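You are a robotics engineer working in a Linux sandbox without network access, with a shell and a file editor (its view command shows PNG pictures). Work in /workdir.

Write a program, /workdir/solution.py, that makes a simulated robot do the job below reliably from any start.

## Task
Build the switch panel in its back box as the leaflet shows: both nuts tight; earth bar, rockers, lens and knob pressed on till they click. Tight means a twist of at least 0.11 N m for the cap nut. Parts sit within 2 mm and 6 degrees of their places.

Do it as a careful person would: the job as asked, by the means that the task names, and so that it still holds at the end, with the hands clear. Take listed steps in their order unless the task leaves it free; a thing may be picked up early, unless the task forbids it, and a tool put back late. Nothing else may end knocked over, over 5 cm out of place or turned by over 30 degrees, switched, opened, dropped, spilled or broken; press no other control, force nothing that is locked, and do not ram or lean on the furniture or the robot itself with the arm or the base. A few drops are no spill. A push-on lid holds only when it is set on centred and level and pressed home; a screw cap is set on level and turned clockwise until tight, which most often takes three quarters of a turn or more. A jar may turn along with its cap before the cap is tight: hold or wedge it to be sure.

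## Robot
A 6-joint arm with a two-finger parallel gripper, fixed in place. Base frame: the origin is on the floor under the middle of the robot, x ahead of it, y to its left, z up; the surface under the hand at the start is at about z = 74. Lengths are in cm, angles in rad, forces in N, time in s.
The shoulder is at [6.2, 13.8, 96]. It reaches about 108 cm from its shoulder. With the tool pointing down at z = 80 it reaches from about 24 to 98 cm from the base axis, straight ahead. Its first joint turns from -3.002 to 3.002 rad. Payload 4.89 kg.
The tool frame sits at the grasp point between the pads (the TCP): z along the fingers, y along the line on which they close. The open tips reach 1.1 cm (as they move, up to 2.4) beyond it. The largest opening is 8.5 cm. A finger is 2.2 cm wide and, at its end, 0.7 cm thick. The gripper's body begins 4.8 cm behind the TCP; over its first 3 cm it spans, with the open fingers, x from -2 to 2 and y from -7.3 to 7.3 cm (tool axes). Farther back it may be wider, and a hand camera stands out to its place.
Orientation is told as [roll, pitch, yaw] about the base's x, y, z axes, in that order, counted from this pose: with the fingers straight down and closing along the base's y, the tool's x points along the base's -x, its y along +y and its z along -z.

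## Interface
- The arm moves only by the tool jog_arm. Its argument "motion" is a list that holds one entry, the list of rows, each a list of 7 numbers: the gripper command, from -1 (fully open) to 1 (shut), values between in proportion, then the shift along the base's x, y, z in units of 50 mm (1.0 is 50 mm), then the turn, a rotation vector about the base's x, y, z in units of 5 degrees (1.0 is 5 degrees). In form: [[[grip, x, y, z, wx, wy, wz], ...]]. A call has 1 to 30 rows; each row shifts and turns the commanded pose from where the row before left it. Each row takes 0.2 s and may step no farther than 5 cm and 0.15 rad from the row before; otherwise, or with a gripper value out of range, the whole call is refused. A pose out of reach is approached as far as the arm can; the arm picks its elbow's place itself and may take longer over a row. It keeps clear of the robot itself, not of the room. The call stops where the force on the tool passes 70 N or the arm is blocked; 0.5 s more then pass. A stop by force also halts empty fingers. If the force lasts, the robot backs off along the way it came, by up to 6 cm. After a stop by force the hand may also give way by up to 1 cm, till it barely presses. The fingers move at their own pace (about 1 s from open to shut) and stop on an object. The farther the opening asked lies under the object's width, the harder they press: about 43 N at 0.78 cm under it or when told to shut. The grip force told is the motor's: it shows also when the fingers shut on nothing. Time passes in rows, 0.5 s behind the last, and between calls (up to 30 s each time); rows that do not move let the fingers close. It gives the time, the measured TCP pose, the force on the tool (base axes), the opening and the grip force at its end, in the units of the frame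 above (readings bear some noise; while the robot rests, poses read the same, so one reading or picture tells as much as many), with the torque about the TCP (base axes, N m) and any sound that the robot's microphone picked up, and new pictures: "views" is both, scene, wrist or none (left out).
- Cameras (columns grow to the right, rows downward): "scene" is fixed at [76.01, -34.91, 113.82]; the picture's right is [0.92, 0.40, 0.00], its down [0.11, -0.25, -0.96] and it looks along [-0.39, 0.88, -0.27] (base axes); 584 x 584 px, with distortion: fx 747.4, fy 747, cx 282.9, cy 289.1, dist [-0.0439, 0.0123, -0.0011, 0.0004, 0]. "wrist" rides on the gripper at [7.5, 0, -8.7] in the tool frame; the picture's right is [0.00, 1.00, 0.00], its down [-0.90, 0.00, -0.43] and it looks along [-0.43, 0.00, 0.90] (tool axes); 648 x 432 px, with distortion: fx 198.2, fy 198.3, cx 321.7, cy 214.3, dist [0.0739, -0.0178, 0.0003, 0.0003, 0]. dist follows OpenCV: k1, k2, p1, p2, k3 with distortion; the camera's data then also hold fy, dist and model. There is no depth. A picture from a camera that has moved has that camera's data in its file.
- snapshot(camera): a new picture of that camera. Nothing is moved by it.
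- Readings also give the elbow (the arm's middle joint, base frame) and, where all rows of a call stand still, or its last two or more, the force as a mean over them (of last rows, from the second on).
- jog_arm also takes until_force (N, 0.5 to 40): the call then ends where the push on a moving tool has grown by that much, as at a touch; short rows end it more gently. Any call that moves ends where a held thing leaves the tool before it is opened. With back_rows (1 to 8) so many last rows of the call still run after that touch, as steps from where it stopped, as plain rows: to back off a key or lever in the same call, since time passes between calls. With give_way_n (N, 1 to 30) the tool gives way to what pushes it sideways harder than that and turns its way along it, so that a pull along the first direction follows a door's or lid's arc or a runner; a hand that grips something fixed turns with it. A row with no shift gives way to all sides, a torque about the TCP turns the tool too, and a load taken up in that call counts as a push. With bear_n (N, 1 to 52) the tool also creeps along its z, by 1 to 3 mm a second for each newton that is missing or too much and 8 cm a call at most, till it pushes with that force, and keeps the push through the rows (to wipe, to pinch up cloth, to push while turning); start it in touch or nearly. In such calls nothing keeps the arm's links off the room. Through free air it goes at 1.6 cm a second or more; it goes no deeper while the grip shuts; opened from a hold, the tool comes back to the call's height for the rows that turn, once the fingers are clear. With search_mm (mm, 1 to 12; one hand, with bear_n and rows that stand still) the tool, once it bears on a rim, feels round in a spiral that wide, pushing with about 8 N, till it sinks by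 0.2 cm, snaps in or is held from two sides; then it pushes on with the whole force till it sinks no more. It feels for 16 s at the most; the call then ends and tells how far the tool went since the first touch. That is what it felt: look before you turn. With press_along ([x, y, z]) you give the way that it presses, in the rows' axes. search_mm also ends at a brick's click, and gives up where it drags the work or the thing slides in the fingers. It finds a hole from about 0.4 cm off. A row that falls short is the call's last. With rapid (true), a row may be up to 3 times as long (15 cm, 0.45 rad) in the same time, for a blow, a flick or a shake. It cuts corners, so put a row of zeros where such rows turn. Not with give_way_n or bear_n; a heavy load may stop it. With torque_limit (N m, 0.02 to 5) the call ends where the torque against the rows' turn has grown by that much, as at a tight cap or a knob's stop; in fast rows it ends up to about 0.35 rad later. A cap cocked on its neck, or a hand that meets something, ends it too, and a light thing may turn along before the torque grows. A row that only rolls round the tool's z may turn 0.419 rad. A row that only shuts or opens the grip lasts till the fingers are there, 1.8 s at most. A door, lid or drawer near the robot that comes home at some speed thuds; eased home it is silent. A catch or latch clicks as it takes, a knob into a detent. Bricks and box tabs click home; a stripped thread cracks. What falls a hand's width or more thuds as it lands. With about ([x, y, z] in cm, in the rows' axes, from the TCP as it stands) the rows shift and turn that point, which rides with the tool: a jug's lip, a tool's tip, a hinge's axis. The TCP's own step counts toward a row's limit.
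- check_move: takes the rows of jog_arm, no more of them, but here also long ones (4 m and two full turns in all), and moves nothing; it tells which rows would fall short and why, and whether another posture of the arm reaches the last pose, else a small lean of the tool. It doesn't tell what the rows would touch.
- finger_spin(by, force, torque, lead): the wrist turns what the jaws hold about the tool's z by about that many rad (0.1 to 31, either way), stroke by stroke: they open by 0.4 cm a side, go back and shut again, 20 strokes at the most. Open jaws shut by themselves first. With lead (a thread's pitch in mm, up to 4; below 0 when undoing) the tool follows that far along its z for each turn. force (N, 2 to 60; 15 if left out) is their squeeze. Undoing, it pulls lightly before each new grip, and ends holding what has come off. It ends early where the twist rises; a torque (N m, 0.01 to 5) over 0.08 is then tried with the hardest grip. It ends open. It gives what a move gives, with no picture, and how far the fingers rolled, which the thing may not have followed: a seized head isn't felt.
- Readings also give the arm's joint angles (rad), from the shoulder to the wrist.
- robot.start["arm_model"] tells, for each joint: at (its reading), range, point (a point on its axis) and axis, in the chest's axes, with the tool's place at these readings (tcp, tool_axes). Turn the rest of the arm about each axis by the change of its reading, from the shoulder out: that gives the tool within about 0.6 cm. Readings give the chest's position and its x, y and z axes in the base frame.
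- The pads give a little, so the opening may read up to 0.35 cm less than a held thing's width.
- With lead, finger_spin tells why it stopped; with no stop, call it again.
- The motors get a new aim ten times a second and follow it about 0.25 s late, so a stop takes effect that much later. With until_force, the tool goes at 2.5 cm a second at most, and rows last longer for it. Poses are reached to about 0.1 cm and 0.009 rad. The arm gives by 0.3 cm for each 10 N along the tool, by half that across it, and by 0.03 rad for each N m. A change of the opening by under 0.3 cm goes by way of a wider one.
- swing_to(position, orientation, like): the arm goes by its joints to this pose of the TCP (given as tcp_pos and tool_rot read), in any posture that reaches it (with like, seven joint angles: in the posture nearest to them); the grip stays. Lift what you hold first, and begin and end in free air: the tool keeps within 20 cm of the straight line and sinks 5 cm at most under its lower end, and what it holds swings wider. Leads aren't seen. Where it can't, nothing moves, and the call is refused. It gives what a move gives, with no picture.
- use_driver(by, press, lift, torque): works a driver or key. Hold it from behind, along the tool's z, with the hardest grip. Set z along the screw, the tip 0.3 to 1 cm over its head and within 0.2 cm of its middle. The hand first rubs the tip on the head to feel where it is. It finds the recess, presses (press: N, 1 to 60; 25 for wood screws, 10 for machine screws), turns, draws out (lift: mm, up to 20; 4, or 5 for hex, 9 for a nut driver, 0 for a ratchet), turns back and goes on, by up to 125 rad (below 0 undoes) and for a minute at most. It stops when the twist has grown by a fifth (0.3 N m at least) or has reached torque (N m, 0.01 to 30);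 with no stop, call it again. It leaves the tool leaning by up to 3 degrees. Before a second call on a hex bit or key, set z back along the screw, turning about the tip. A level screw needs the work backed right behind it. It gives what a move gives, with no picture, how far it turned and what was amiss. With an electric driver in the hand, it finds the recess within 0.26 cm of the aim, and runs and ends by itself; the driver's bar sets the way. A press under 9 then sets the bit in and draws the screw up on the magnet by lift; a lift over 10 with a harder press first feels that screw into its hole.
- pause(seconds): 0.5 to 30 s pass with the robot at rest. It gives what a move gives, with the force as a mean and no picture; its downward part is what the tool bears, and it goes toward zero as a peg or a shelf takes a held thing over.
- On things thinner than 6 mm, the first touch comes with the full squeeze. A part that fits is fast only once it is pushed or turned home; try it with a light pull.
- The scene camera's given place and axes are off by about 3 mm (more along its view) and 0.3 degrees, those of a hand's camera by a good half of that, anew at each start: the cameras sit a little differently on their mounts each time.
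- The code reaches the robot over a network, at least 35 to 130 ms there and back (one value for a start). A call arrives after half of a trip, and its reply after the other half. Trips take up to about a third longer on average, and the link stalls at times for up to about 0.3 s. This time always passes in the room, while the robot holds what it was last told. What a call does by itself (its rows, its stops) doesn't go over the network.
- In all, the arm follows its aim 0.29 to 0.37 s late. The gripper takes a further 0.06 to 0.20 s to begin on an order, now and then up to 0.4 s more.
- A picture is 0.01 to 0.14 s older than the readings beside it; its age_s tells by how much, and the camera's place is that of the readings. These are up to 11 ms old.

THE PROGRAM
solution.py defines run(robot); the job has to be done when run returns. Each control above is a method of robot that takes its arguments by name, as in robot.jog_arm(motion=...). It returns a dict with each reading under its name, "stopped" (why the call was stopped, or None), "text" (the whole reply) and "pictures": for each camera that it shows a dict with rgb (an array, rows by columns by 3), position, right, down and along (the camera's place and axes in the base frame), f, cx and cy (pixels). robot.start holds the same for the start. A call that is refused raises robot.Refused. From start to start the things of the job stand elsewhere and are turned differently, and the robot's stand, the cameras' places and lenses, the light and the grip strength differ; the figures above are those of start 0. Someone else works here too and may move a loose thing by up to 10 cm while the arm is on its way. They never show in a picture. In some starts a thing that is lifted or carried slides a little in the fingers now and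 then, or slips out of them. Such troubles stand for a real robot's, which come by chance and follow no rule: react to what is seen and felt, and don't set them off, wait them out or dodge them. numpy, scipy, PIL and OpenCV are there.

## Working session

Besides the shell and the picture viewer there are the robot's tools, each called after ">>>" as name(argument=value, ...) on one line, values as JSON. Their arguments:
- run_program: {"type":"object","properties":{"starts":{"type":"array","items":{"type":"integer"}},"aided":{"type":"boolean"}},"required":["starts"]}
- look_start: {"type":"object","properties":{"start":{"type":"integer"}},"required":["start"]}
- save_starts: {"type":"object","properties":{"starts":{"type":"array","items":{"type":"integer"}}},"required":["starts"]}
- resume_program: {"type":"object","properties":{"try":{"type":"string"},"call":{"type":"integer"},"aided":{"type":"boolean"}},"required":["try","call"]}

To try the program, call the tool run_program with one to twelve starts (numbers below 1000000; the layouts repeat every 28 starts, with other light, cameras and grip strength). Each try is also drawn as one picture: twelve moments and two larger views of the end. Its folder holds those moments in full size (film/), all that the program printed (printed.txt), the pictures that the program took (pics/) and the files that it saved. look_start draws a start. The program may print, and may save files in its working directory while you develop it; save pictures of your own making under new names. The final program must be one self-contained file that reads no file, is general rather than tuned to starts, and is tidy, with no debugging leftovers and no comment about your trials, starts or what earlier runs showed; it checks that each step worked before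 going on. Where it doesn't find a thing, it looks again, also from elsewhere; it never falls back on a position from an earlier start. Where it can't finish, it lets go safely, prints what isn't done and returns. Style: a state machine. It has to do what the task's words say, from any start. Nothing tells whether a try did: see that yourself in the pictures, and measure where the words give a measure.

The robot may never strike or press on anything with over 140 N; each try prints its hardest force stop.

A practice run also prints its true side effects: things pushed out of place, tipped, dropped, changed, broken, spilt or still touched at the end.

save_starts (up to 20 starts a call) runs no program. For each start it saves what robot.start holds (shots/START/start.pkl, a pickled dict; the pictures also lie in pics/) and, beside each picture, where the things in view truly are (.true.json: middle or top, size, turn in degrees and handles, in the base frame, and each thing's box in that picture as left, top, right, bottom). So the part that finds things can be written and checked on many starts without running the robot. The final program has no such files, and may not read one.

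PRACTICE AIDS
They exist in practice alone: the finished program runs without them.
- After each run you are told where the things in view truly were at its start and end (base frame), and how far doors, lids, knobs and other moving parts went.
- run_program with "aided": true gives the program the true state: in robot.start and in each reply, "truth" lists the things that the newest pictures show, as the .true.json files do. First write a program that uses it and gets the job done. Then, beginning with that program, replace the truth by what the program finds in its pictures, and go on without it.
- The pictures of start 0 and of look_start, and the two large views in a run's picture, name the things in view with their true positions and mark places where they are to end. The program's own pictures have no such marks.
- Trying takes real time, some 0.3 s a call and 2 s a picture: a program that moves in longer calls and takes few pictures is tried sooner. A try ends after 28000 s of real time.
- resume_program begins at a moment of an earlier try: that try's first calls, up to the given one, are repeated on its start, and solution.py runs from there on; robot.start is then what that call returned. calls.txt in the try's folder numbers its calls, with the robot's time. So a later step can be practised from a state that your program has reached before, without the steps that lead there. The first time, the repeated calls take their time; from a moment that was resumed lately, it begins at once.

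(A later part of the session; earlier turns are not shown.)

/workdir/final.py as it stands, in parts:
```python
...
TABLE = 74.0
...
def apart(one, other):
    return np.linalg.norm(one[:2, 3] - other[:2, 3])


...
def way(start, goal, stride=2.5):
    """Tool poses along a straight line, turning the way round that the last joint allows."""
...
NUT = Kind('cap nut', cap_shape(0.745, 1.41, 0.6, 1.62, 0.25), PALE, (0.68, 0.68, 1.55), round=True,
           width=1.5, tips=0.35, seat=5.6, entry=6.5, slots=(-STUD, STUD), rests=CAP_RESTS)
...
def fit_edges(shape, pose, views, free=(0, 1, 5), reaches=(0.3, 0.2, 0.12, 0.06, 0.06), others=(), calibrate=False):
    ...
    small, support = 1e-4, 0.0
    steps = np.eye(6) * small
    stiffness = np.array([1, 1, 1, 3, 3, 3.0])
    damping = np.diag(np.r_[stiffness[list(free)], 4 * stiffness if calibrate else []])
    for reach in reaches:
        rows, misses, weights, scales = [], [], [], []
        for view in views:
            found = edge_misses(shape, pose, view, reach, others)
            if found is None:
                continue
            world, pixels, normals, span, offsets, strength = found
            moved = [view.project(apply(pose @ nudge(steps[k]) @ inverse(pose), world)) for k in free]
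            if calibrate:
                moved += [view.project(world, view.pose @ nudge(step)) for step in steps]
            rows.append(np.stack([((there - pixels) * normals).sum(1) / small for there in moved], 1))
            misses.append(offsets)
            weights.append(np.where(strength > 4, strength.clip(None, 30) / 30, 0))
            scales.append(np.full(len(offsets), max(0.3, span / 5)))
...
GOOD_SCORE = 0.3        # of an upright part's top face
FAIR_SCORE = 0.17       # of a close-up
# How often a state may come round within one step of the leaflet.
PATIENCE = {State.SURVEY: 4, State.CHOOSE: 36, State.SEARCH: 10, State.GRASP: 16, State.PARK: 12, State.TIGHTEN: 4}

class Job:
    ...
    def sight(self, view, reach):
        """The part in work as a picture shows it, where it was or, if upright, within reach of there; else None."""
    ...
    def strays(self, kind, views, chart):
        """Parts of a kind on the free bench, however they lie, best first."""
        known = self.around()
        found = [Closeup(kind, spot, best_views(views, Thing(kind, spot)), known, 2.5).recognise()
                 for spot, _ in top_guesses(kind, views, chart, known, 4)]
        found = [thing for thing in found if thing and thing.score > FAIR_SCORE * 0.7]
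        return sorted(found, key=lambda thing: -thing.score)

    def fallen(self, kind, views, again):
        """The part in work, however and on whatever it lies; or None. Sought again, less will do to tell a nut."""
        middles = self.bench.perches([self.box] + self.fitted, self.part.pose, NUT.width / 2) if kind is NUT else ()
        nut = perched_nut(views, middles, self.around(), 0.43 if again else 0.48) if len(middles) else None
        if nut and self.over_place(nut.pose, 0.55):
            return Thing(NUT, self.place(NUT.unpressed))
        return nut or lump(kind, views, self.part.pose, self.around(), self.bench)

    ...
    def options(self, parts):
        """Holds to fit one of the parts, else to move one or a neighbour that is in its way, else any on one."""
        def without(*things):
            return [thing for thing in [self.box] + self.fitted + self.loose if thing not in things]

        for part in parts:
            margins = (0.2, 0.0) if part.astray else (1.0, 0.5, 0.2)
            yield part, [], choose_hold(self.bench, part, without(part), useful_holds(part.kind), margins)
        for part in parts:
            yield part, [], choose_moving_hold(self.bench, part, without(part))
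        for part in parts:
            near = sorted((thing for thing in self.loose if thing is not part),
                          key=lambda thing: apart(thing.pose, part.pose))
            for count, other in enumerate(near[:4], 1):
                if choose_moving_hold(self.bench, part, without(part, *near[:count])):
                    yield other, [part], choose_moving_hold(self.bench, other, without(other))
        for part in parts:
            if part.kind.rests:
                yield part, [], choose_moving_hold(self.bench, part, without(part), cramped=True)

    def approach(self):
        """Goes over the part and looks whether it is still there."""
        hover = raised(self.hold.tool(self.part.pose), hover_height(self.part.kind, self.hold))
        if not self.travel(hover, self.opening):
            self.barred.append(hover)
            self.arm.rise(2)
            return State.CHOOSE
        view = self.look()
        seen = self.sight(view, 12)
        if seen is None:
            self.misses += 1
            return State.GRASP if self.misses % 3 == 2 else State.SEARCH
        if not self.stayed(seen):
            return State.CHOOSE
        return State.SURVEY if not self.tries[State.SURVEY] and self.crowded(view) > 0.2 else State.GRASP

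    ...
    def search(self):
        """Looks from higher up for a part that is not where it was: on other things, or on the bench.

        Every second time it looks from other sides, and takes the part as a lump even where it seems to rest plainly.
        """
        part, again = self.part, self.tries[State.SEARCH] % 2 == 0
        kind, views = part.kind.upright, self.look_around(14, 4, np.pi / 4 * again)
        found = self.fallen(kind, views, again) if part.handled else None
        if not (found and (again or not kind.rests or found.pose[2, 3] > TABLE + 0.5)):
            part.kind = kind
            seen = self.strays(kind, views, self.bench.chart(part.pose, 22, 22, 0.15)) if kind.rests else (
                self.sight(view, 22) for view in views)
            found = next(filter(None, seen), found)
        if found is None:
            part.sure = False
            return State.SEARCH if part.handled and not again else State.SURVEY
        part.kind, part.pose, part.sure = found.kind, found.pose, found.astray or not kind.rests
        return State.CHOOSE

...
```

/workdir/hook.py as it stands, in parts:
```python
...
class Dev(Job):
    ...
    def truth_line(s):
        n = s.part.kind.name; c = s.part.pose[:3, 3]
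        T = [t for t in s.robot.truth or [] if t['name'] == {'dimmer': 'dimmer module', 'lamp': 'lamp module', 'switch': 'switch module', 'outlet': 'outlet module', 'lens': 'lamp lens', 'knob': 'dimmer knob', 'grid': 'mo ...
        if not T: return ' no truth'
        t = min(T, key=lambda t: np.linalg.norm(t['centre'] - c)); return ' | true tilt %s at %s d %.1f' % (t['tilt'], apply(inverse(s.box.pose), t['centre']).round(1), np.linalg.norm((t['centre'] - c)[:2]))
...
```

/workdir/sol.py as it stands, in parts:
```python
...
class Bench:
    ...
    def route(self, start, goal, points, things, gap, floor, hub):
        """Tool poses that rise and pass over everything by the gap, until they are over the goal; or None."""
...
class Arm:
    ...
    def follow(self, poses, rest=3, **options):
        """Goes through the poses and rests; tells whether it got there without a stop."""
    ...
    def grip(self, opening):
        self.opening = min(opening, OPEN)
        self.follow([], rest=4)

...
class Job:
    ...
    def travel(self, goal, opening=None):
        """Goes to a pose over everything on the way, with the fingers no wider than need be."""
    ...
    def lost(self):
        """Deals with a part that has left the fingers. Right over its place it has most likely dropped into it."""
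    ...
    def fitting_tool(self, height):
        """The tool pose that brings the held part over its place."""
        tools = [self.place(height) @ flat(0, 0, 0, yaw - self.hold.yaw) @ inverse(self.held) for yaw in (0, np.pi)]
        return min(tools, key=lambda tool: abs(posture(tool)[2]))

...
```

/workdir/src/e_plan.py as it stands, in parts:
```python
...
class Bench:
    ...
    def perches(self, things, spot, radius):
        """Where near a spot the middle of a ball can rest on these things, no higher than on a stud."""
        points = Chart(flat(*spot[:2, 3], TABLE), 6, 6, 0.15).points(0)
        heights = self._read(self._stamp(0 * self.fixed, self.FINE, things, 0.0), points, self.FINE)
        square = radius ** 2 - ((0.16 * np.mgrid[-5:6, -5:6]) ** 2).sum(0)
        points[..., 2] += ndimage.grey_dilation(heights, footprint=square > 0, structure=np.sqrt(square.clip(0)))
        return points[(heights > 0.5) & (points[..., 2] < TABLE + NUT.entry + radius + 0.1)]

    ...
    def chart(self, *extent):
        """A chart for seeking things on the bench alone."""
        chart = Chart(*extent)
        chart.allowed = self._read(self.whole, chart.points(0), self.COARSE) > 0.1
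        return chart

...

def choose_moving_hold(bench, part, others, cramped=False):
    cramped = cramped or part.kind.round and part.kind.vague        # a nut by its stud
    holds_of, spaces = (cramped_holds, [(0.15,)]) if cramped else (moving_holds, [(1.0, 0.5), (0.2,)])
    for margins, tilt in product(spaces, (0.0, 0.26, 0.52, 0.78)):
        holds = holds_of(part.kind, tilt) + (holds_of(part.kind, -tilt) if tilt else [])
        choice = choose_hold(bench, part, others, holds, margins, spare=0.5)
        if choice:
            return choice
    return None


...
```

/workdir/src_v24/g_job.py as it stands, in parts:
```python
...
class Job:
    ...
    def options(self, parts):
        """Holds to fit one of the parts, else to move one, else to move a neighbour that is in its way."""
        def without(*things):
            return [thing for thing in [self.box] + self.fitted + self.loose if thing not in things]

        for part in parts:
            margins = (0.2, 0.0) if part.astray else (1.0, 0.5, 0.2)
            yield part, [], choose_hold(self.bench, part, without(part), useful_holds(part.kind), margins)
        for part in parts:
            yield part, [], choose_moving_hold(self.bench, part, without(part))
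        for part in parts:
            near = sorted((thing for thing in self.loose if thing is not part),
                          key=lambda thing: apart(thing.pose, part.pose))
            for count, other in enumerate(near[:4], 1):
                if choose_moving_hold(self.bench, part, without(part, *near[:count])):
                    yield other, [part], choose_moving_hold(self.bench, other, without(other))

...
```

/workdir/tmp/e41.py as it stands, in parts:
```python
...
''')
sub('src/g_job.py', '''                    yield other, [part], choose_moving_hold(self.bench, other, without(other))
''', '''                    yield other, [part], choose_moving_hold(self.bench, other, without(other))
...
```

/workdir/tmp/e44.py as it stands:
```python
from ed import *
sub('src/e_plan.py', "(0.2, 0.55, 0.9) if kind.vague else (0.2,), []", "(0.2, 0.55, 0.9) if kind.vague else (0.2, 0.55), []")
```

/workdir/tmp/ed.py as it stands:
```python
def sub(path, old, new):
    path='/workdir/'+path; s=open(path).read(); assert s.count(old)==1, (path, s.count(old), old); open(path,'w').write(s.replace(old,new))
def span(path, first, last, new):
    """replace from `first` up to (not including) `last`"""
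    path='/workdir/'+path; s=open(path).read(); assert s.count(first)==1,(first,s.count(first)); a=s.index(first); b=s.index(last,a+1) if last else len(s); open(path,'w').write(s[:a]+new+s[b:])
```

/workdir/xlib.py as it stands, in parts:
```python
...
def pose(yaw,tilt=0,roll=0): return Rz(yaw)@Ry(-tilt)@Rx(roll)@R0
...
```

```bash
cd /workdir && cat > tmp/e45.py <<'PY'
from ed import *
sub('src/g_job.py', "FAIR_SCORE = 0.17       # of a close-up\n", "FAIR_SCORE = 0.17       # of a close-up\nCLEAR_SCORE = 0.35      # of a close-up that can show nothing else\n")
span('src/g_job.py', "        if not (found and (again or not kind.rests or found.pose[2, 3] > TABLE + 0.5)):", "        if found is None:\n            part.sure = False",
'''        strays = self.strays(kind, views, self.bench.chart(part.pose, 22, 22, 0.15)) if kind.rests else []
        if found and strays and strays[0].score > CLEAR_SCORE and apart(strays[0].pose, found.pose) > 2:
            found = None
        if not (found and (again or not kind.rests or found.pose[2, 3] > TABLE + 0.5)):
            part.kind = kind
            found = next(filter(None, strays if kind.rests else (self.sight(view, 22) for view in views)), found)
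''')
sub('src/g_job.py', """        middles = self.bench.perches([self.box] + self.fitted, self.part.pose, NUT.width / 2) if kind is NUT else ()
""", """        on_cover = kind is NUT and self.steps[0][0] is NUT
        middles = self.bench.perches([self.box] + self.fitted, self.part.pose, NUT.width / 2) if on_cover else ()
""")
span('src/g_job.py', "        for part in parts:\n            yield part, [], choose_moving_hold(self.bench, part, without(part))", "    def approach(self):",
'''        for cramped in (False, True):
            for part in parts:
                yield part, [], choose_moving_hold(self.bench, part, without(part), cramped)
            for part in parts:
                near = sorted((thing for thing in self.loose if thing is not part),
                              key=lambda thing: apart(thing.pose, part.pose))
                for count, other in enumerate(near[:4], 1):
                    if choose_moving_hold(self.bench, part, without(part, *near[:count]), cramped):
                        yield other, [part], choose_moving_hold(self.bench, other, without(other))

''')
sub('src/g_job.py', '"""Holds to fit one of the parts, else to move one or a neighbour that is in its way, else any on one."""',
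 '"""Holds to fit one of the parts, else to move one, else to move a neighbour that is in its way."""')
sub('src/e_plan.py', "def choose_moving_hold(bench, part, others, cramped=False):", "def choose_moving_hold(bench, part, others, cramped=False):")
PY
(cd tmp && python3 e45.py) && ./build.sh && cp safe_026.py solution.py && sed -n '/    def options/,/    def approach/p;/    def search/,/    def examine/p' final.py
```

```text
    def options(self, parts):
        """Holds to fit one of the parts, else to move one, else to move a neighbour that is in its way."""
        def without(*things):
            return [thing for thing in [self.box] + self.fitted + self.loose if thing not in things]

        for part in parts:
            margins = (0.2, 0.0) if part.astray else (1.0, 0.5, 0.2)
            yield part, [], choose_hold(self.bench, part, without(part), useful_holds(part.kind), margins)
        for cramped in (False, True):
            for part in parts:
                yield part, [], choose_moving_hold(self.bench, part, without(part), cramped)
            for part in parts:
                near = sorted((thing for thing in self.loose if thing is not part),
                              key=lambda thing: apart(thing.pose, part.pose))
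                for count, other in enumerate(near[:4], 1):
                    if choose_moving_hold(self.bench, part, without(part, *near[:count]), cramped):
                        yield other, [part], choose_moving_hold(self.bench, other, without(other))

    def approach(self):
    def search(self):
        """Looks from higher up for a part that is not where it was: on other things, or on the bench.

        Every second time it looks from other sides, and takes the part as a lump even where it seems to rest plainly.
        """
        part, again = self.part, self.tries[State.SEARCH] % 2 == 0
        kind, views = part.kind.upright, self.look_around(14, 4, np.pi / 4 * again)
        found = self.fallen(kind, views, again) if part.handled else None
        strays = self.strays(kind, views, self.bench.chart(part.pose, 22, 22, 0.15)) if kind.rests else []
        if found and strays and strays[0].score > CLEAR_SCORE and apart(strays[0].pose, found.pose) > 2:
            found = None
        if not (found and (again or not kind.rests or found.pose[2, 3] > TABLE + 0.5)):
            part.kind = kind
            found = next(filter(None, strays if kind.rests else (self.sight(view, 22) for view in views)), found)
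        if found is None:
            part.sure = False
            return State.SEARCH if part.handled and not again else State.SURVEY
        part.kind, part.pose, part.sure = found.kind, found.pose, found.astray or not kind.rests
        return State.CHOOSE

    def examine(self):
```

```bash
cd /workdir && python3 - <<'PY'
import glob,re,numpy as np
for f in sorted(glob.glob('runs/0[0-3]*/printed.txt')):
    T=[l for l in open(f).read().splitlines() if l.strip()]
    for i,l in enumerate(T):
        if 'LOST at' in l and not any('DROP' in x for x in T[max(0,i-2):i]):
            prev=[x for x in T[:i] if re.match(r'\[\d+\] t',x)]
            print(f[5:17], re.sub(r' +',' ',l), '|', re.sub(r'\[\d+\] t\d+ ','',prev[-1])[:44] if prev else '', '|', T[i-1].strip()[:46] if 'left the tool' in T[i-1] else '')
PY
tail -3 runs/026_start228/printed.txt; sed -n 335,350p runs/026_start228/calls.txt
```

```text
012_start35/  LOST at [-26. -13.3 5.6] from [-26.6 -13.6 0. ] | switch @[-26.5 -13.6] fit 4.6 | [72] stopped in row 10: the held thing left th
012_start35/  LOST at [-23.6 0.6 4.7] from [-23.6 0.8 0. ] | switch @[-23.6   0.6] fit 5.4 | [133] stopped in row 8: the held thing left th
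012_start44/  LOST at [-15.5 -1.7 6.5] from [-30. -4.2 0. ] | switch @[-30.1  -4.2] fit 5.4 | [69] stopped in row 17: the held thing left th
012_start55/  LOST at [ 4.2 -15.6 5. ] from [ 4.2 -15.7 0. ] | earth bar @[  4.2 -15.7] fit 2.9 | [47] stopped in row 8: the held thing left the
012_start55/  LOST at [0.6 0. 1.6] from [ 4. -15.6 0. ] | earth bar @[  4.1 -15.5] fit 2.1 | 
017_start46/  LOST at [25.8 8.1 6.5] from [25.8 8.2 1.3] |  | [313] RIGHT w4.44 tilt -0.86 got 4.36   [321] 
017_start56/  LOST at [33.1 7.8 5.4] from [31.6 6.3 0. ] |  | [47] MOVE w7.20 tilt 0.00 got 7.20   [57] stop
017_start59/  LOST at [-31.4 -11.7 6.6] from [-31.4 -11.7 1.4] |  | [198] RIGHT w2.52 tilt 0.55 got 2.49   [209] s
017_start59/  LOST at [-6.6 -9.6 6.2] from [-6.5 -9.7 0.7] |  | [233] RIGHT w1.49 tilt 0.71 got 1.41   [245] s
018_start61/  LOST at [-0.5 -8.5 6.5] from [-0.4 -9.9 0. ] | grid @[-0.4 -9.8] fit 7.4 | [52] stopped in row 11: the held thing left th
018_start61/  LOST at [-4.2 -5. 6.2] from [-16.2 -10.8 0. ] | outlet @[-16.2 -10.8] fit 5.4 | [186] stopped in row 23: the held thing left t
018_start75/  LOST at [ 3.2 -6.8 6.8] from [ 5.1 -10.5 0. ] | grid @[  5.1 -10.4] fit 7.4 | [53] stopped in row 12: the held thing left th
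019_start59/  LOST at [-31.3 6.1 4.5] from [-38.4 4.6 -0. ] | switch @[-38.4   4.5] MOVE w2.5 tilt 0.26 4. | [220] stopped in row 16: the held thing left t
019_start70/  LOST at [ 0. -0.1 5.2] from [20.2 8.4 0. ] | earth bar @[20.2  8.3] fit 2.9 | [54] stopped in row 30: the held thing left th
019_start79/  LOST at [-9.5 -0.1 7.2] from [ 5.9 -11.4 0. ] | cap nut @[  5.8 -11.3] fit 3.1 | 
019_start82/  LOST at [-13. -7.6 6. ] from [-24.8 -14. 0. ] | switch @[-24.8 -14. ] fit 5.4 | [175] stopped in row 16: the held thing left t
021_start106  LOST at [ 3.7 -3.2 7.6] from [ 3.6 -8.5 0. ] | dimmer @[ 3.6 -8.5] fit 5.4 | [182] stopped in row 18: the held thing left t
021_start106  LOST at [ 6.1 -6. 5.7] from [ 8.2 -10.9 0. ] | dimmer @[  8.2 -10.9] fit 5.4 | [275] stopped in row 17: the held thing left t
021_start107  LOST at [-17.9 1.7 5.6] from [-18.6 1.7 0. ] | switch @[-18.6   1.7] fit 5.4 | [135] stopped in row 11: the held thing left t
021_start109  LOST at [0.1 0.1 8.4] from [-1.7 10.4 0. ] | cover @[-1.6 10.4] fit 6.6 | [229] stopped in row 30: the held thing left t
022_start110  LOST at [ 1.1 -11.9 1.7] from [ -2.9 -13.9 3.3] | grid @[ -2.9 -13.8] fit 7.4 | 
022_start112  LOST at [20. 4.1 5.7] from [32.1 6.8 0. ] | earth bar @[32.1  6.8] fit 2.9 | [32] stopped in row 15: the held thing left th
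022_start112  LOST at [-0.7 6.8 6.9] from [-1.1 10.4 0. ] | cover @[-1.1 10.4] fit 6.6 | [278] stopped in row 10: the held thing left t
022_start113  LOST at [ 2.4 -12.9 5.2] from [ 2.4 -13.1 0. ] | grid @[  2.4 -13.1] fit 7.4 | [51] stopped in row 10: the held thing left th
022_start113  LOST at [-18.7 9.4 5.7] from [-24.2 11.8 0. ] | switch @[-24.2  11.7] fit 5.4 | [126] stopped in row 13: the held thing left t
022_start113  LOST at [ 6. -7.2 4.9] from [ 23.9 -15.4 0. ] | cap nut @[ 23.9 -15.4] fit 3.1 | [387] stopped in row 16: the held thing left t
022_start116  LOST at [-10.9 9.5 5.8] from [-11.9 10.9 0. ] | switch @[-11.9  10.8] fit 5.4 | [81] stopped in row 11: the held thing left th
022_start118  LOST at [-22.1 -1.7 3.6] from [-32. 5.3 0. ] | outlet @[-32.    5.3] MOVE w3.8 tilt 0.26 5. | [233] stopped in row 20: the held thing left t
022_start120  LOST at [-4.3 -0.7 7.9] from [-21.5 -4.1 0. ] | switch @[-21.4  -4.1] fit 5.4 | [89] stopped in row 18: the held thing left th
023_start122  LOST at [-10.9 -8.3 5.8] from [-20.1 -16.1 0. ] | switch @[-20.1 -16.1] fit 5.4 | [105] stopped in row 16: the held thing left t
023_start123  LOST at [-9.6 -0.1 7.3] from [28.8 7.1 0. ] | cap nut @[28.8  7.2] fit 3.1 | 
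023_start126  LOST at [-1.4 8.5 4.7] from [-1.3 8.5 0. ] | cover @[-1.3  8.6] MOVE w0.9 tilt 0.00 2.5 | [329] stopped in row 8: the held thing left th
025_start219  LOST at [6.7 3. 5.9] from [21.9 9.4 0. ] | earth bar @[21.9  9.4] fit 2.9 | [43] stopped in row 17: the held thing left th
025_start219  LOST at [17.8 8.5 1.1] from [17.8 8.5 0. ] | earth bar @[17.7  8.6] MOVE w1.4 tilt 0.00 3 | [109] stopped in row 22: the held thing left t
025_start219  LOST at [-7.3 0.6 8. ] from [-18.6 1.7 0. ] | switch @[-18.6   1.7] fit 5.4 | [340] stopped in row 15: the held thing left t
025_start221  LOST at [21.9 -2.3 1.6] from [ 0.7 -1. 2.4] | earth bar @[ 0.6 -0.9] MOVE w7.8 tilt 0.00 8 | 
028_start200  LOST at [ 5. -6.6 6.7] from [ 7.8 -10.4 0. ] | grid @[  7.8 -10.4] fit 7.4 | [43] stopped in row 12: the held thing left th
028_start205  LOST at [-0. -7. 5.7] from [-10. -17.9 0. ] | outlet @[-10.  -17.9] fit 5.4 | [62] stopped in row 17: the held thing left th
030_start214  LOST at [ 6. -9.7 3.1] from [ 7.5 -7.7 0.7] | cap nut @[ 7.5 -8.7] RIGHT w1.5 tilt 0.71 3. | [519] stopped in row 19: the held thing left t
The outlet slipped out of the fingers.
The cap nut slipped out of the fingers.
Not fitted: cap nut, rocker, rocker, rocker, knob, lens.
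335 946.6 s snapshot
336 949.0 s jog_arm
337 953.1 s jog_arm
338 954.9 s jog_arm
339 955.0 s snapshot
340 956.6 s jog_arm
341 958.8 s jog_arm
342 978.1 s finger_spin
343 980.3 s jog_arm
344 982.2 s jog_arm
345 984.2 s jog_arm
346 987.8 s jog_arm
347 989.7 s jog_arm
348 991.9 s jog_arm
349 994.1 s jog_arm
350 996.6 s jog_arm
```

```bash
cd /workdir && cat > tmp/dropper5.py <<'PY'

class Trial(Dev):
    todo = None
    def carry(s):
        if s.todo is None:
            s.rng = np.random.default_rng(int(s.overview.image.sum())); s.todo = list(s.rng.choice(16, 4, replace=False))
        step = 16 - len(s.steps)
        if step in s.todo:
            s.todo.remove(step); arm, kind, route, got = s.arm, s.part.kind, s.bench.route, []
            s.bench.route = lambda *a: got.append(route(*a))
            s.travel(s.fitting_tool(max(kind.entry, 4.2) + 1.0)); del s.bench.route
            if got[0]:
                p = got[0]; k = int(s.rng.uniform(.2, 1.02) * len(p)); k = max(k, 4)
                if arm.follow(p[:k], rest=0):
                    print('DROP', kind.name); arm.grip(s.hold.width + 1.5)
                return s.lost()
        return super().carry()
    def note(s, word):
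        if word.startswith('lump'): print('   ' + word + s.truth_line()); return
        super().note(word)
PY
cp -r src src_v25; cat sol.py hook.py tmp/dropper5.py > solution.py
```

```text
(no output)
```

>>> run_program(starts=[236,237,238,239,240,241,242,243,244,245,246,247], aided=true)

```text
start 236: the program ran to its end; ended at 1499 s after 603 calls; force stops 0; side effects: none; picture: runs/033_start236/film.png
truly, at the start (base frame, cm): module grid middle [39.8, 48.1, 74.4], turned 138.0 degrees; lamp module middle [54.8, 49.4, 76.1], turned -44.0 degrees; switch module middle [27.2, 80.0, 75.7], turned 149.0 degrees; switch module middle [24.2, 91.0, 75.7], turned 53.0 degrees; switch module middle [24.3, 63.5, 75.7], turned 104.0 degrees; dimmer module middle [38.6, 80.7, 76.2], turned 73.0 degrees; outlet module middle [17.6, 76.3, 75.7], turned -81.0 degrees; cover plate middle [50.4, 68.2, 74.4], turned -50.0 degrees; earth bar middle [64.8, 36.7, 74.7], turned -16.0 degrees; cap nut middle [29.5, 71.2, 74.8], turned -120.0 degrees; cap nut middle [59.5, 57.3, 74.8], turned -113.0 degrees; rocker middle [45.8, 31.6, 74.7], turned 180.0 degrees; rocker middle [60.3, 41.9, 74.7], turned 154.0 degrees; rocker middle [69.9, 43.1, 74.7], turned 42.0 degrees; lamp lens middle [67.4, 51.6, 74.6], turned -87.0 degrees; dimmer knob middle [50.9, 37.2, 74.7], turned 120.0 degrees
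truly, at the end (base frame, cm): module grid middle [42.9, 61.2, 78.4], turned -45.0 degrees; lamp module middle [38.2, 65.7, 78.8], turned 135.0 degrees; switch module middle [41.9, 62.1, 78.4], turned 135.0 degrees; switch module middle [43.8, 60.2, 78.4], turned 135.0 degrees; switch module middle [40.1, 63.9, 78.4], turned 135.0 degrees; dimmer module middle [45.6, 58.4, 78.9], turned -45.0 degrees; outlet module middle [47.5, 56.6, 78.4], turned 135.0 degrees; cover plate middle [42.8, 61.2, 79.2], turned -45.0 degrees; cap nut middle [36.0, 67.9, 80.4], turned -87.0 degrees; cap nut middle [49.6, 54.4, 80.4], turned 101.0 degrees; rocker middle [43.8, 60.2, 80.4], turned -45.0 degrees; rocker middle [41.9, 62.1, 80.4], turned -45.0 degrees; rocker middle [40.1, 63.9, 80.4], turned 135.0 degrees; lamp lens middle [38.2, 65.7, 80.8], turned 17.0 degrees; dimmer knob middle [45.6, 58.4, 80.9], turned -23.0 degrees; back box middle [42.8, 61.2, 77.4], turned -45.0 degrees
  [600] choose -> WITHDRAW
  [603] withdraw -> DONE
The panel is built.
                                                                                                                                                                                                                                                                                                                                                                                                                                                                                                                                                                                                                                                                                                                                                                                                                                                                                                                                                                                                                                                                                                                                                                                                                                                                                                                                                                                        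                                                                                                                                                                                                                                                                                                                                                                                                                                                                                                                                                                                                                                                                                                                                                                                                                                                                                                                                                                                                                                                                                                        
calls 603 real 1951 cpu 58

start 237: the program ran to its end; ended at 2096 s after 704 calls; force stops 0; side effects: none; picture: runs/033_start237/film.png
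truly, at the start (base frame, cm): module grid middle [28.7, 60.3, 74.4], turned -56.0 degrees; lamp module middle [21.7, 81.7, 76.1], turned -64.0 degrees; switch module middle [24.5, 93.6, 75.7], turned -137.0 degrees; switch module middle [18.7, 75.5, 75.7], turned -91.0 degrees; switch module middle [15.6, 85.0, 75.7], turned -153.0 degrees; dimmer module middle [28.8, 86.2, 76.2], turned 53.0 degrees; outlet module middle [12.6, 67.3, 75.7], turned 119.0 degrees; cover plate middle [46.8, 72.3, 74.4], turned -46.0 degrees; earth bar middle [57.2, 53.5, 74.7], turned 156.0 degrees; cap nut middle [51.2, 39.0, 74.8], turned 49.0 degrees; rocker middle [27.8, 79.9, 74.7], turned 176.0 degrees; rocker middle [39.4, 49.6, 74.7], turned -167.0 degrees; rocker middle [66.0, 40.6, 74.7], turned -86.0 degrees; lamp lens middle [33.6, 83.4, 74.6], turned 15.0 degrees; dimmer knob middle [73.2, 60.3, 74.7], turned 85.0 degrees; door lever middle [-20.1, 75.0, 102.1], turned to -0.0 degrees (shut 0.0, open 40.0)
truly, at the end (base frame, cm): module grid middle [39.2, 64.7, 78.4], turned 135.0 degrees; lamp module middle [34.7, 69.3, 78.8], turned 135.0 degrees; switch module middle [40.2, 63.8, 78.4], turned -45.0 degrees; switch module middle [38.3, 65.6, 78.4], turned -45.0 degrees; switch module middle [36.5, 67.5, 78.4], turned -45.0 degrees; dimmer module middle [42.0, 62.0, 78.9], turned 135.0 degrees; outlet module middle [43.8, 60.1, 78.4], turned 135.0 degrees; cover plate middle [39.2, 64.7, 79.2], turned -45.0 degrees; cap nut middle [32.5, 71.5, 80.4], turned -100.0 degrees; cap nut middle [46.0, 57.9, 80.4], turned 98.0 degrees; rocker middle [36.5, 67.5, 80.4], turned -45.0 degrees; rocker middle [38.3, 65.6, 80.4], turned -45.0 degrees; rocker middle [40.2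, 63.8, 80.4], turned -45.0 degrees; lamp lens middle [34.7, 69.3, 80.8], turned 157.0 degrees; dimmer knob middle [42.0, 62.0, 80.9], turned -110.0 degrees; back box middle [39.3, 64.7, 77.4], turned -45.0 degrees
truly, parts that move: door lever turns from 0 (shut) to 40 (open) degrees: -0 at the start, -0 to -0 on the way, -0 at the end
  [701] choose -> WITHDRAW
  [704] withdraw -> DONE
The panel is built.
                                                                                                                                                                                                                                                                                                                                                                                                                                                                                                                                                                                                                                                                                                                                                                                                                                                                                                                                                                                                                                                                                                                                                                                                                                                                                                                                                                                                                                                                                                                                                                                                                                                                                                                                                                                                                                                                                                                                                                                                                                                                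                                                                                                                                                                                                                                                                                                                                                                                                                                
calls 704 real 2669 cpu 61

start 238: the program ran to its end; ended at 1896 s after 700 calls; force stops 0; side effects: none; picture: runs/033_start238/film.png
truly, at the start (base frame, cm): module grid middle [42.6, 51.6, 74.4], turned -41.0 degrees; lamp module middle [34.4, 48.5, 76.1], turned -128.0 degrees; switch module middle [27.7, 70.0, 75.7], turned 64.0 degrees; switch module middle [25.5, 88.1, 75.7], turned 37.0 degrees; switch module middle [21.4, 75.3, 75.7], turned -32.0 degrees; dimmer module middle [38.4, 84.2, 76.2], turned 137.0 degrees; outlet module middle [23.8, 81.9, 75.7], turned -172.0 degrees; cover plate middle [51.5, 71.7, 74.4], turned 141.0 degrees; earth bar middle [66.6, 56.3, 74.7], turned 2.0 degrees; cap nut middle [27.0, 61.3, 74.8], turned 1.0 degrees; cap nut middle [67.1, 40.2, 74.8], turned 79.0 degrees; rocker middle [61.8, 50.7, 74.7], turned -80.0 degrees; rocker middle [73.3, 51.8, 74.7], turned -55.0 degrees; rocker middle [43.4, 40.2, 74.7], turned -179.0 degrees; lamp lens middle [51.3, 36.5, 74.6], turned -4.0 degrees; dimmer knob middle [61.2, 38.1, 74.7], turned -76.0 degrees
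truly, at the end (base frame, cm): module grid middle [46.4, 64.7, 78.4], turned 135.0 degrees; lamp module middle [41.8, 69.2, 78.8], turned -45.0 degrees; switch module middle [43.6, 67.4, 78.4], turned 135.0 degrees; switch module middle [47.3, 63.7, 78.4], turned 135.0 degrees; switch module middle [45.5, 65.6, 78.4], turned -45.0 degrees; dimmer module middle [49.1, 62.0, 78.9], turned -45.0 degrees; outlet module middle [50.9, 60.1, 78.4], turned 135.0 degrees; cover plate middle [46.4, 64.6, 79.2], turned 135.0 degrees; cap nut middle [39.5, 71.5, 80.4], turned 53.0 degrees; cap nut middle [53.1, 57.9, 80.4], turned -13.0 degrees; rocker middle [47.3, 63.7, 80.4], turned -45.0 degrees; rocker middle [43.6, 67.4, 80.4], turned -45.0 degrees; rocker middle [45.5, 65.6, 80.4], turned -45.0 degrees; lamp lens middle [41.8, 69.2, 80.8], turned 131.0 degrees; dimmer knob middle [49.1, 62.0, 80.9], turned -150.0 degrees; back box middle [46.3, 64.7, 77.4], turned -45.0 degrees
 [697] choose -> WITHDRAW
  [700] withdraw -> DONE
The panel is built.
                                                                                                                                                                                                                                                                                                                                                                                                                                                                                                                                                                                                                                                                                                                                                                                                                                                                                                                                                                                                                                                                                                                                                                                                                                                                                                                                                                                        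                                                                                                                                                                                                                                                                                                                                                                                                                                                                                                                                                                                                                                                                                                                                                                                                                                                                                                                                                                                                                                                                                                        
calls 700 real 2468 cpu 101

start 239: the program ran to its end; ended at 761 s after 347 calls; force stops 0; side effects: sp outlet on the floor; picture: runs/033_start239/film.png
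truly, at the start (base frame, cm): module grid middle [28.7, 46.1, 74.4], turned -48.0 degrees; lamp module middle [29.3, 74.7, 76.1], turned -56.0 degrees; switch module middle [23.6, 77.9, 75.7], turned -136.0 degrees; switch module middle [19.3, 69.8, 75.7], turned 3.0 degrees; switch module middle [35.3, 89.8, 75.7], turned 133.0 degrees; dimmer module middle [6.3, 71.5, 76.2], turned -126.0 degrees; outlet module middle [12.2, 74.6, 75.7], turned 70.0 degrees; cover plate middle [44.6, 66.5, 74.4], turned -43.0 degrees; earth bar middle [32.0, 55.1, 74.7], turned 137.0 degrees; cap nut middle [41.0, 42.9, 74.8], turned 125.0 degrees; cap nut middle [42.6, 37.8, 74.8], turned -109.0 degrees; rocker middle [50.6, 37.9, 74.7], turned 150.0 degrees; rocker middle [58.0, 43.2, 74.7], turned -86.0 degrees; rocker middle [62.2, 32.8, 74.7], turned 158.0 degrees; lamp lens middle [42.5, 31.9, 74.6], turned -17.0 degrees; dimmer knob middle [46.1, 27.8, 74.7], turned 141.0 degrees
truly, at the end (base frame, cm): module grid middle [39.3, 57.6, 78.4], turned -45.0 degrees; lamp module middle [29.3, 74.7, 76.1], turned -56.0 degrees; switch module middle [36.5, 60.4, 78.4], turned -45.0 degrees; switch module middle [38.4, 58.6, 78.4], turned 135.0 degrees; switch module middle [40.2, 56.7, 78.4], turned 135.0 degrees; dimmer module middle [6.3, 71.5, 76.2], turned -126.0 degrees; cover plate middle [44.6, 66.5, 74.4], turned -43.0 degrees; cap nut middle [41.0, 42.9, 74.8], turned 125.0 degrees; cap nut middle [42.6, 37.8, 74.8], turned -109.0 degrees; rocker middle [50.6, 37.9, 74.7], turned 150.0 degrees; rocker middle [58.0, 43.2, 74.7], turned -86.0 degrees; rocker middle [62.2, 32.8, 74.7], turned 158.0 degrees; lamp lens middle [42.5, 31.9, 74.6], turned -17.0 degrees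; dimmer knob middle [46.1, 27.8, 74.7], turned 141.0 degrees; back box middle [39.2, 57.6, 77.4], turned -45.0 degrees; leaflet middle [57.3, 75.2, 87.3], turned -45.0 degrees
mer, lamp, cover, cap nut, cap nut, rocker, rocker, rocker, knob, lens.
                                                                                                                                                                                                                                                                                                                                                                                                                                                                                                                                                                                                                                                                                                                                                                                                                                                                                                                                                                                                                                                                                                                                                                                                                                                                                                                                                                                                                                                                                                                                                                                                                                                                                                                                                                                                                                                                                                                                                                                                                                                                                                                                                                                                                                       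                                                                                                                                                                                                                                                         
calls 347 real 956 cpu 108

start 240: the program ran to its end; ended at 1599 s after 644 calls; force stops 0; side effects: none; picture: runs/033_start240/film.png
truly, at the start (base frame, cm): module grid middle [30.1, 49.4, 74.4], turned -50.0 degrees; lamp module middle [15.8, 71.0, 76.1], turned 17.0 degrees; switch module middle [7.9, 82.9, 75.7], turned 44.0 degrees; switch module middle [8.9, 75.9, 75.7], turned 156.0 degrees; switch module middle [-1.5, 73.7, 75.7], turned -107.0 degrees; dimmer module middle [9.9, 66.1, 76.2], turned -107.0 degrees; outlet module middle [3.0, 69.4, 75.7], turned 149.0 degrees; cover plate middle [40.2, 69.8, 74.4], turned 135.0 degrees; earth bar middle [62.3, 47.6, 74.7], turned 45.0 degrees; cap nut middle [49.1, 57.9, 74.8], turned -139.0 degrees; cap nut middle [42.0, 47.1, 74.8], turned 118.0 degrees; rocker middle [42.7, 34.9, 74.7], turned 122.0 degrees; rocker middle [49.8, 40.4, 74.7], turned 73.0 degrees; rocker middle [25.2, 43.8, 74.7], turned -162.0 degrees; lamp lens middle [18.4, 61.6, 74.6], turned -157.0 degrees; dimmer knob middle [45.5, 44.0, 74.7], turned 59.0 degrees
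truly, at the end (base frame, cm): module grid middle [32.2, 64.7, 78.4], turned -45.0 degrees; lamp module middle [27.7, 69.3, 78.8], turned 135.0 degrees; switch module middle [29.5, 67.5, 78.4], turned 135.0 degrees; switch module middle [31.4, 65.7, 78.4], turned 135.0 degrees; switch module middle [33.2, 63.8, 78.4], turned 135.0 degrees; dimmer module middle [35.0, 61.9, 78.9], turned -45.0 degrees; outlet module middle [36.8, 60.2, 78.4], turned 135.0 degrees; cover plate middle [32.2, 64.7, 79.2], turned 135.0 degrees; cap nut middle [25.5, 71.5, 80.4], turned -69.0 degrees; cap nut middle [39.0, 57.9, 80.4], turned -109.0 degrees; rocker middle [29.5, 67.5, 80.4], turned -45.0 degrees; rocker middle [33.2, 63.8, 80.4], turned 135.0 degrees; rocker middle [31.4, 65.7, 80.4], turned -45.0 degrees; lamp lens middle [27.7, 69.3, 80.8], turned -83.0 degrees; dimmer knob middle [35.0, 61.9, 80.9], turned 165.0 degrees; back box middle [32.2, 64.7, 77.4], turned -45.0 degrees
  [641] choose -> WITHDRAW
  [644] withdraw -> DONE
The panel is built.
                                                                                                                                                                                                                                                                                                                                                                                                                                                                                                                                                                                                                                                                                                                                                                                                                                                                                                                                                                                                                                                                                                                                                                                                                                                                                                                                                                                      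                                                                                                                                                                                                                                                                                                                                                                                                                                                                                                                                                                                                                                                                                                                                                                                                                                                                                                                                                                                                                                                                                                          
calls 644 real 2085 cpu 70

start 241: the program ran to its end; ended at 1837 s after 826 calls; force stops 0; side effects: none; picture: runs/033_start241/film.png
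truly, at the start (base frame, cm): module grid middle [25.7, 52.5, 74.4], turned -51.0 degrees; lamp module middle [1.4, 72.2, 76.1], turned -32.0 degrees; switch module middle [11.5, 72.1, 75.7], turned -96.0 degrees; switch module middle [11.4, 62.8, 75.7], turned 20.0 degrees; switch module middle [17.1, 78.3, 75.7], turned 95.0 degrees; dimmer module middle [-3.1, 77.1, 76.2], turned 6.0 degrees; outlet module middle [18.9, 96.6, 75.7], turned 33.0 degrees; cover plate middle [38.3, 70.8, 74.4], turned 136.0 degrees; earth bar middle [49.8, 34.2, 74.7], turned -117.0 degrees; cap nut middle [48.8, 50.2, 74.8], turned -144.0 degrees; cap nut middle [17.3, 50.7, 74.8], turned -83.0 degrees; rocker middle [52.5, 48.0, 74.7], turned 133.0 degrees; rocker middle [40.3, 37.8, 74.7], turned -151.0 degrees; rocker middle [43.2, 28.4, 74.7], turned -12.0 degrees; lamp lens middle [32.6, 55.8, 74.6], turned -125.0 degrees; dimmer knob middle [45.0, 52.8, 74.7], turned -71.0 degrees
truly, at the end (base frame, cm): module grid middle [32.1, 64.6, 78.4], turned -45.0 degrees; lamp module middle [27.5, 69.2, 78.8], turned -45.0 degrees; switch module middle [31.2, 65.6, 78.4], turned -45.0 degrees; switch module middle [29.4, 67.4, 78.4], turned 135.0 degrees; switch module middle [33.0, 63.7, 78.4], turned 135.0 degrees; dimmer module middle [34.9, 61.9, 78.9], turned 135.0 degrees; outlet module middle [36.7, 60.0, 78.4], turned 135.0 degrees; cover plate middle [32.2, 64.6, 79.2], turned 135.0 degrees; cap nut middle [44.2, 54.5, 74.7], turned 167.0 degrees; cap nut middle [25.4, 71.5, 80.4], turned -23.0 degrees; rocker middle [52.5, 48.0, 74.7], turned 133.0 degrees; rocker middle [40.3, 37.8, 74.7], turned -151.0 degrees; rocker middle [43.2, 28.4, 74.7], turned -12.0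 degrees; lamp lens middle [27.1, 48.3, 74.6], turned -123.0 degrees; dimmer knob middle [44.2, 46.7, 74.7], turned -55.0 degrees; back box middle [32.2, 64.7, 77.4], turned -45.0 degrees
ive_up -> DONE
Not fitted: cap nut, rocker, rocker, rocker, knob, lens.
                                                                                                                                                                                                                                                                                                                                                                                                                                                                                                                                                                                                                                                                                                                                                                                                                                                                                                                                                                                                                                                                                                                                                                                                                                                                                                                                                                                                                                                                                                                                                                                                                                                                                                                                                                                                                                                                                                                                                                                                                                                                                                                                                                                                                            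                                                                                                                                                                                                                                                                    
calls 826 real 2130 cpu 88

start 242: the program ran to its end; ended at 1462 s after 571 calls; force stops 0; side effects: none; picture: runs/033_start242/film.png
truly, at the start (base frame, cm): module grid middle [23.2, 59.5, 74.4], turned -44.0 degrees; lamp module middle [23.2, 83.1, 76.1], turned -63.0 degrees; switch module middle [10.7, 70.1, 75.7], turned 98.0 degrees; switch module middle [2.0, 74.2, 75.7], turned -45.0 degrees; switch module middle [15.8, 85.7, 75.7], turned -74.0 degrees; dimmer module middle [17.4, 74.6, 76.2], turned 44.0 degrees; outlet module middle [4.9, 90.6, 75.7], turned 87.0 degrees; cover plate middle [36.5, 74.0, 74.4], turned -47.0 degrees; earth bar middle [42.2, 38.6, 74.7], turned 179.0 degrees; cap nut middle [30.8, 42.9, 74.8], turned -32.0 degrees; cap nut middle [48.2, 48.7, 74.8], turned -104.0 degrees; rocker middle [55.0, 57.2, 74.7], turned 121.0 degrees; rocker middle [57.5, 41.1, 74.7], turned -24.0 degrees; rocker middle [50.6, 42.1, 74.7], turned 10.0 degrees; lamp lens middle [43.8, 27.4, 74.6], turned -129.0 degrees; dimmer knob middle [52.2, 61.9, 74.7], turned 139.0 degrees
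truly, at the end (base frame, cm): module grid middle [32.2, 64.7, 78.4], turned -45.0 degrees; lamp module middle [27.6, 69.3, 78.8], turned -45.0 degrees; switch module middle [31.3, 65.7, 78.4], turned 135.0 degrees; switch module middle [29.5, 67.5, 78.4], turned -45.0 degrees; switch module middle [33.1, 63.8, 78.4], turned -45.0 degrees; dimmer module middle [35.0, 61.9, 78.9], turned 135.0 degrees; outlet module middle [36.8, 60.1, 78.4], turned 134.0 degrees; cover plate middle [32.3, 64.7, 79.2], turned 135.0 degrees; cap nut middle [25.4, 71.5, 80.4], turned 47.0 degrees; cap nut middle [39.0, 57.9, 80.4], turned -14.0 degrees; rocker middle [33.1, 63.8, 80.4], turned 135.0 degrees; rocker middle [29.5, 67.5, 80.4], turned 135.0 degrees; rocker middle [31.3, 65.7, 80.4], turned 135.0 degrees; lamp lens middle [27.6, 69.3, 80.8], turned -8.0 degrees; dimmer knob middle [35.0, 61.9, 80.9], turned -132.0 degrees; back box middle [32.2, 64.7, 77.4], turned -45.0 degrees
  [568] choose -> WITHDRAW
  [571] withdraw -> DONE
The panel is built.
                                                                                                                                                                                                                                                                                                                                                                                                                                                                                                                                                                                                                                                                                                                                                                                                                                                                                                                                                                                                                                                                                                                                                                                                                                                                                                                                                                                        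                                                                                                                                                                                                                                                                                                                                                                                                                                                                                                                                                                                                                                                                                                                                                                                                                                                                                                                                                                                                                                                                                                        
calls 571 real 1950 cpu 64

start 243: the program ran to its end; ended at 1441 s after 579 calls; force stops 0; side effects: none; picture: runs/033_start243/film.png
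truly, at the start (base frame, cm): module grid middle [42.5, 53.7, 74.4], turned -51.0 degrees; lamp module middle [40.0, 97.0, 76.1], turned -125.0 degrees; switch module middle [25.4, 60.8, 75.7], turned -65.0 degrees; switch module middle [16.2, 80.4, 75.7], turned 139.0 degrees; switch module middle [39.6, 86.6, 75.7], turned -158.0 degrees; dimmer module middle [24.8, 74.6, 76.2], turned 175.0 degrees; outlet module middle [19.5, 89.6, 75.7], turned -163.0 degrees; cover plate middle [53.0, 71.2, 74.4], turned -49.0 degrees; earth bar middle [61.4, 52.5, 74.7], turned -97.0 degrees; cap nut middle [38.5, 45.2, 74.8], turned 169.0 degrees; cap nut middle [47.7, 36.5, 74.8], turned -59.0 degrees; rocker middle [78.5, 52.2, 74.7], turned -142.0 degrees; rocker middle [53.3, 43.7, 74.7], turned 40.0 degrees; rocker middle [66.7, 60.1, 74.7], turned -140.0 degrees; lamp lens middle [55.6, 38.6, 74.6], turned 4.0 degrees; dimmer knob middle [28.8, 56.5, 74.7], turned 72.0 degrees
truly, at the end (base frame, cm): module grid middle [46.4, 64.7, 78.4], turned -45.0 degrees; lamp module middle [41.8, 69.3, 78.8], turned -45.0 degrees; switch module middle [45.5, 65.6, 78.4], turned -45.0 degrees; switch module middle [43.6, 67.5, 78.4], turned 135.0 degrees; switch module middle [47.3, 63.8, 78.4], turned -45.0 degrees; dimmer module middle [49.1, 62.0, 78.9], turned -45.0 degrees; outlet module middle [50.9, 60.1, 78.4], turned 135.0 degrees; cover plate middle [46.4, 64.7, 79.2], turned 135.0 degrees; cap nut middle [39.6, 71.5, 80.4], turned -123.0 degrees; cap nut middle [53.2, 57.9, 80.4], turned -152.0 degrees; rocker middle [43.6, 67.5, 80.4], turned -45.0 degrees; rocker middle [45.5, 65.6, 80.4], turned 135.0 degrees; rocker middle [47.3, 63.8, 80.4], turned -45.0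 degrees; lamp lens middle [41.8, 69.3, 80.8], turned 140.0 degrees; dimmer knob middle [49.1, 62.0, 80.9], turned 138.0 degrees; back box middle [46.4, 64.7, 77.4], turned -45.0 degrees
  [576] choose -> WITHDRAW
  [579] withdraw -> DONE
The panel is built.
                                                                                                                                                                                                                                                                                                                                                                                                                                                                                                                                                                                                                                                                                                                                                                                                                                                                                                                                                                                                                                                                                                                                                                                                                                                                                                                                                                                                                                                                                                                                                                                                                                                                                                                                                                                                                                                                                                                                                                                                                                                                                                                                                                                                                             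                                                                                                                                                                                                                                                                   
calls 579 real 1905 cpu 51

start 244: the program ran to its end; ended at 1602 s after 662 calls; force stops 0; side effects: none; picture: runs/033_start244/film.png
truly, at the start (base frame, cm): module grid middle [35.2, 52.1, 74.4], turned -45.0 degrees; lamp module middle [59.1, 49.7, 76.1], turned 61.0 degrees; switch module middle [34.5, 91.2, 75.7], turned -35.0 degrees; switch module middle [28.2, 66.2, 75.7], turned -135.0 degrees; switch module middle [15.2, 78.4, 75.7], turned -29.0 degrees; dimmer module middle [16.4, 70.5, 76.2], turned -75.0 degrees; outlet module middle [28.6, 78.3, 75.7], turned 167.0 degrees; cover plate middle [44.2, 74.8, 74.4], turned -46.0 degrees; earth bar middle [62.2, 55.9, 74.7], turned -69.0 degrees; cap nut middle [31.9, 46.8, 74.8], turned -72.0 degrees; cap nut middle [28.7, 50.3, 74.8], turned -4.0 degrees; rocker middle [55.9, 27.3, 74.7], turned -131.0 degrees; rocker middle [52.4, 43.7, 74.7], turned 151.0 degrees; rocker middle [48.4, 34.9, 74.7], turned -15.0 degrees; lamp lens middle [43.7, 39.7, 74.6], turned -103.0 degrees; dimmer knob middle [62.6, 45.3, 74.7], turned 165.0 degrees
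truly, at the end (base frame, cm): module grid middle [42.8, 61.1, 78.4], turned -45.0 degrees; lamp module middle [38.2, 65.7, 78.8], turned 135.0 degrees; switch module middle [43.8, 60.3, 78.4], turned -45.0 degrees; switch module middle [41.9, 62.1, 78.4], turned -45.0 degrees; switch module middle [40.1, 63.9, 78.4], turned -45.0 degrees; dimmer module middle [45.6, 58.4, 78.9], turned 135.0 degrees; outlet module middle [47.4, 56.6, 78.4], turned 135.0 degrees; cover plate middle [42.8, 61.2, 79.2], turned -45.0 degrees; cap nut middle [36.0, 67.9, 80.4], turned -44.0 degrees; cap nut middle [49.6, 54.4, 80.4], turned -113.0 degrees; rocker middle [41.9, 62.1, 80.4], turned -45.0 degrees; rocker middle [43.8, 60.3, 80.4], turned -45.0 degrees; rocker middle [40.1, 63.9, 80.4], turned 136.0 degrees; lamp lens middle [38.2, 65.7, 80.8], turned 2.0 degrees; dimmer knob middle [45.6, 58.4, 80.9], turned 91.0 degrees; back box middle [42.8, 61.2, 77.4], turned -45.0 degrees
  [659] choose -> WITHDRAW
  [662] withdraw -> DONE
The panel is built.
                                                                                                                                                                                                                                                                                                                                                                                                                                                                                                                                                                                                                                                                                                                                                                                                                                                                                                                                                                                                                                                                                                                                                                                                                                                                                                                                                                                         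                                                                                                                                                                                                                                                                                                                                                                                                                                                                                                                                                                                                                                                                                                                                                                                                                                                                                                                                                                                                                                                                                                       
calls 662 real 2011 cpu 67

start 245: the program ran to its end; ended at 1740 s after 696 calls; force stops 0; side effects: none; picture: runs/033_start245/film.png
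truly, at the start (base frame, cm): module grid middle [37.9, 55.6, 74.4], turned 139.0 degrees; lamp module middle [42.0, 87.4, 76.1], turned 20.0 degrees; switch module middle [31.7, 86.5, 75.7], turned -32.0 degrees; switch module middle [22.5, 72.3, 75.7], turned -112.0 degrees; switch module middle [28.1, 75.8, 75.7], turned -65.0 degrees; dimmer module middle [35.9, 69.2, 76.2], turned 132.0 degrees; outlet module middle [28.1, 66.7, 75.7], turned 165.0 degrees; cover plate middle [56.6, 76.3, 74.4], turned -48.0 degrees; earth bar middle [78.1, 57.8, 74.7], turned -131.0 degrees; cap nut middle [56.4, 50.8, 74.8], turned 31.0 degrees; cap nut middle [62.8, 51.0, 74.8], turned 127.0 degrees; rocker middle [64.6, 40.0, 74.7], turned 137.0 degrees; rocker middle [60.5, 45.5, 74.7], turned 19.0 degrees; rocker middle [51.4, 45.4, 74.7], turned -80.0 degrees; lamp lens middle [67.2, 44.5, 74.6], turned -175.0 degrees; dimmer knob middle [66.1, 58.0, 74.7], turned -151.0 degrees
truly, at the end (base frame, cm): module grid middle [49.9, 68.3, 78.4], turned -45.0 degrees; lamp module middle [45.2, 72.9, 78.8], turned 135.0 degrees; switch module middle [47.1, 71.1, 78.4], turned -45.0 degrees; switch module middle [50.8, 67.3, 78.4], turned 135.0 degrees; switch module middle [49.0, 69.2, 78.4], turned -45.0 degrees; dimmer module middle [52.6, 65.5, 78.9], turned -45.0 degrees; outlet module middle [54.5, 63.7, 78.4], turned 135.0 degrees; cover plate middle [49.9, 68.3, 79.2], turned -45.0 degrees; cap nut middle [43.1, 75.1, 80.4], turned 121.0 degrees; cap nut middle [56.7, 61.5, 80.4], turned 31.0 degrees; rocker middle [47.1, 71.1, 80.4], turned -45.0 degrees; rocker middle [50.8, 67.3, 80.4], turned 135.0 degrees; rocker middle [49.0, 69.2, 80.4], turned -45.0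 degrees; lamp lens middle [45.2, 72.9, 80.8], turned -69.0 degrees; dimmer knob middle [52.6, 65.5, 80.9], turned 134.0 degrees; back box middle [49.9, 68.3, 77.4], turned -45.0 degrees
  [693] choose -> WITHDRAW
  [696] withdraw -> DONE
The panel is built.
                                                                                                                                                                                                                                                                                                                                                                                                                                                                                                                                                                                                                                                                                                                                                                                                                                                                                                                                                                                                                                                                                                                                                                                                                                                                                                                                                                                                                                                                                                                                                                                                                                                                                                                                                                                                                                                                                                                                                                                                                                                                                                                                                                                                                             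                                                                                                                                                                                                                                                                   
calls 696 real 2160 cpu 70

start 246: the program ran to its end; ended at 1633 s after 677 calls; force stops 0; side effects: none; picture: runs/033_start246/film.png
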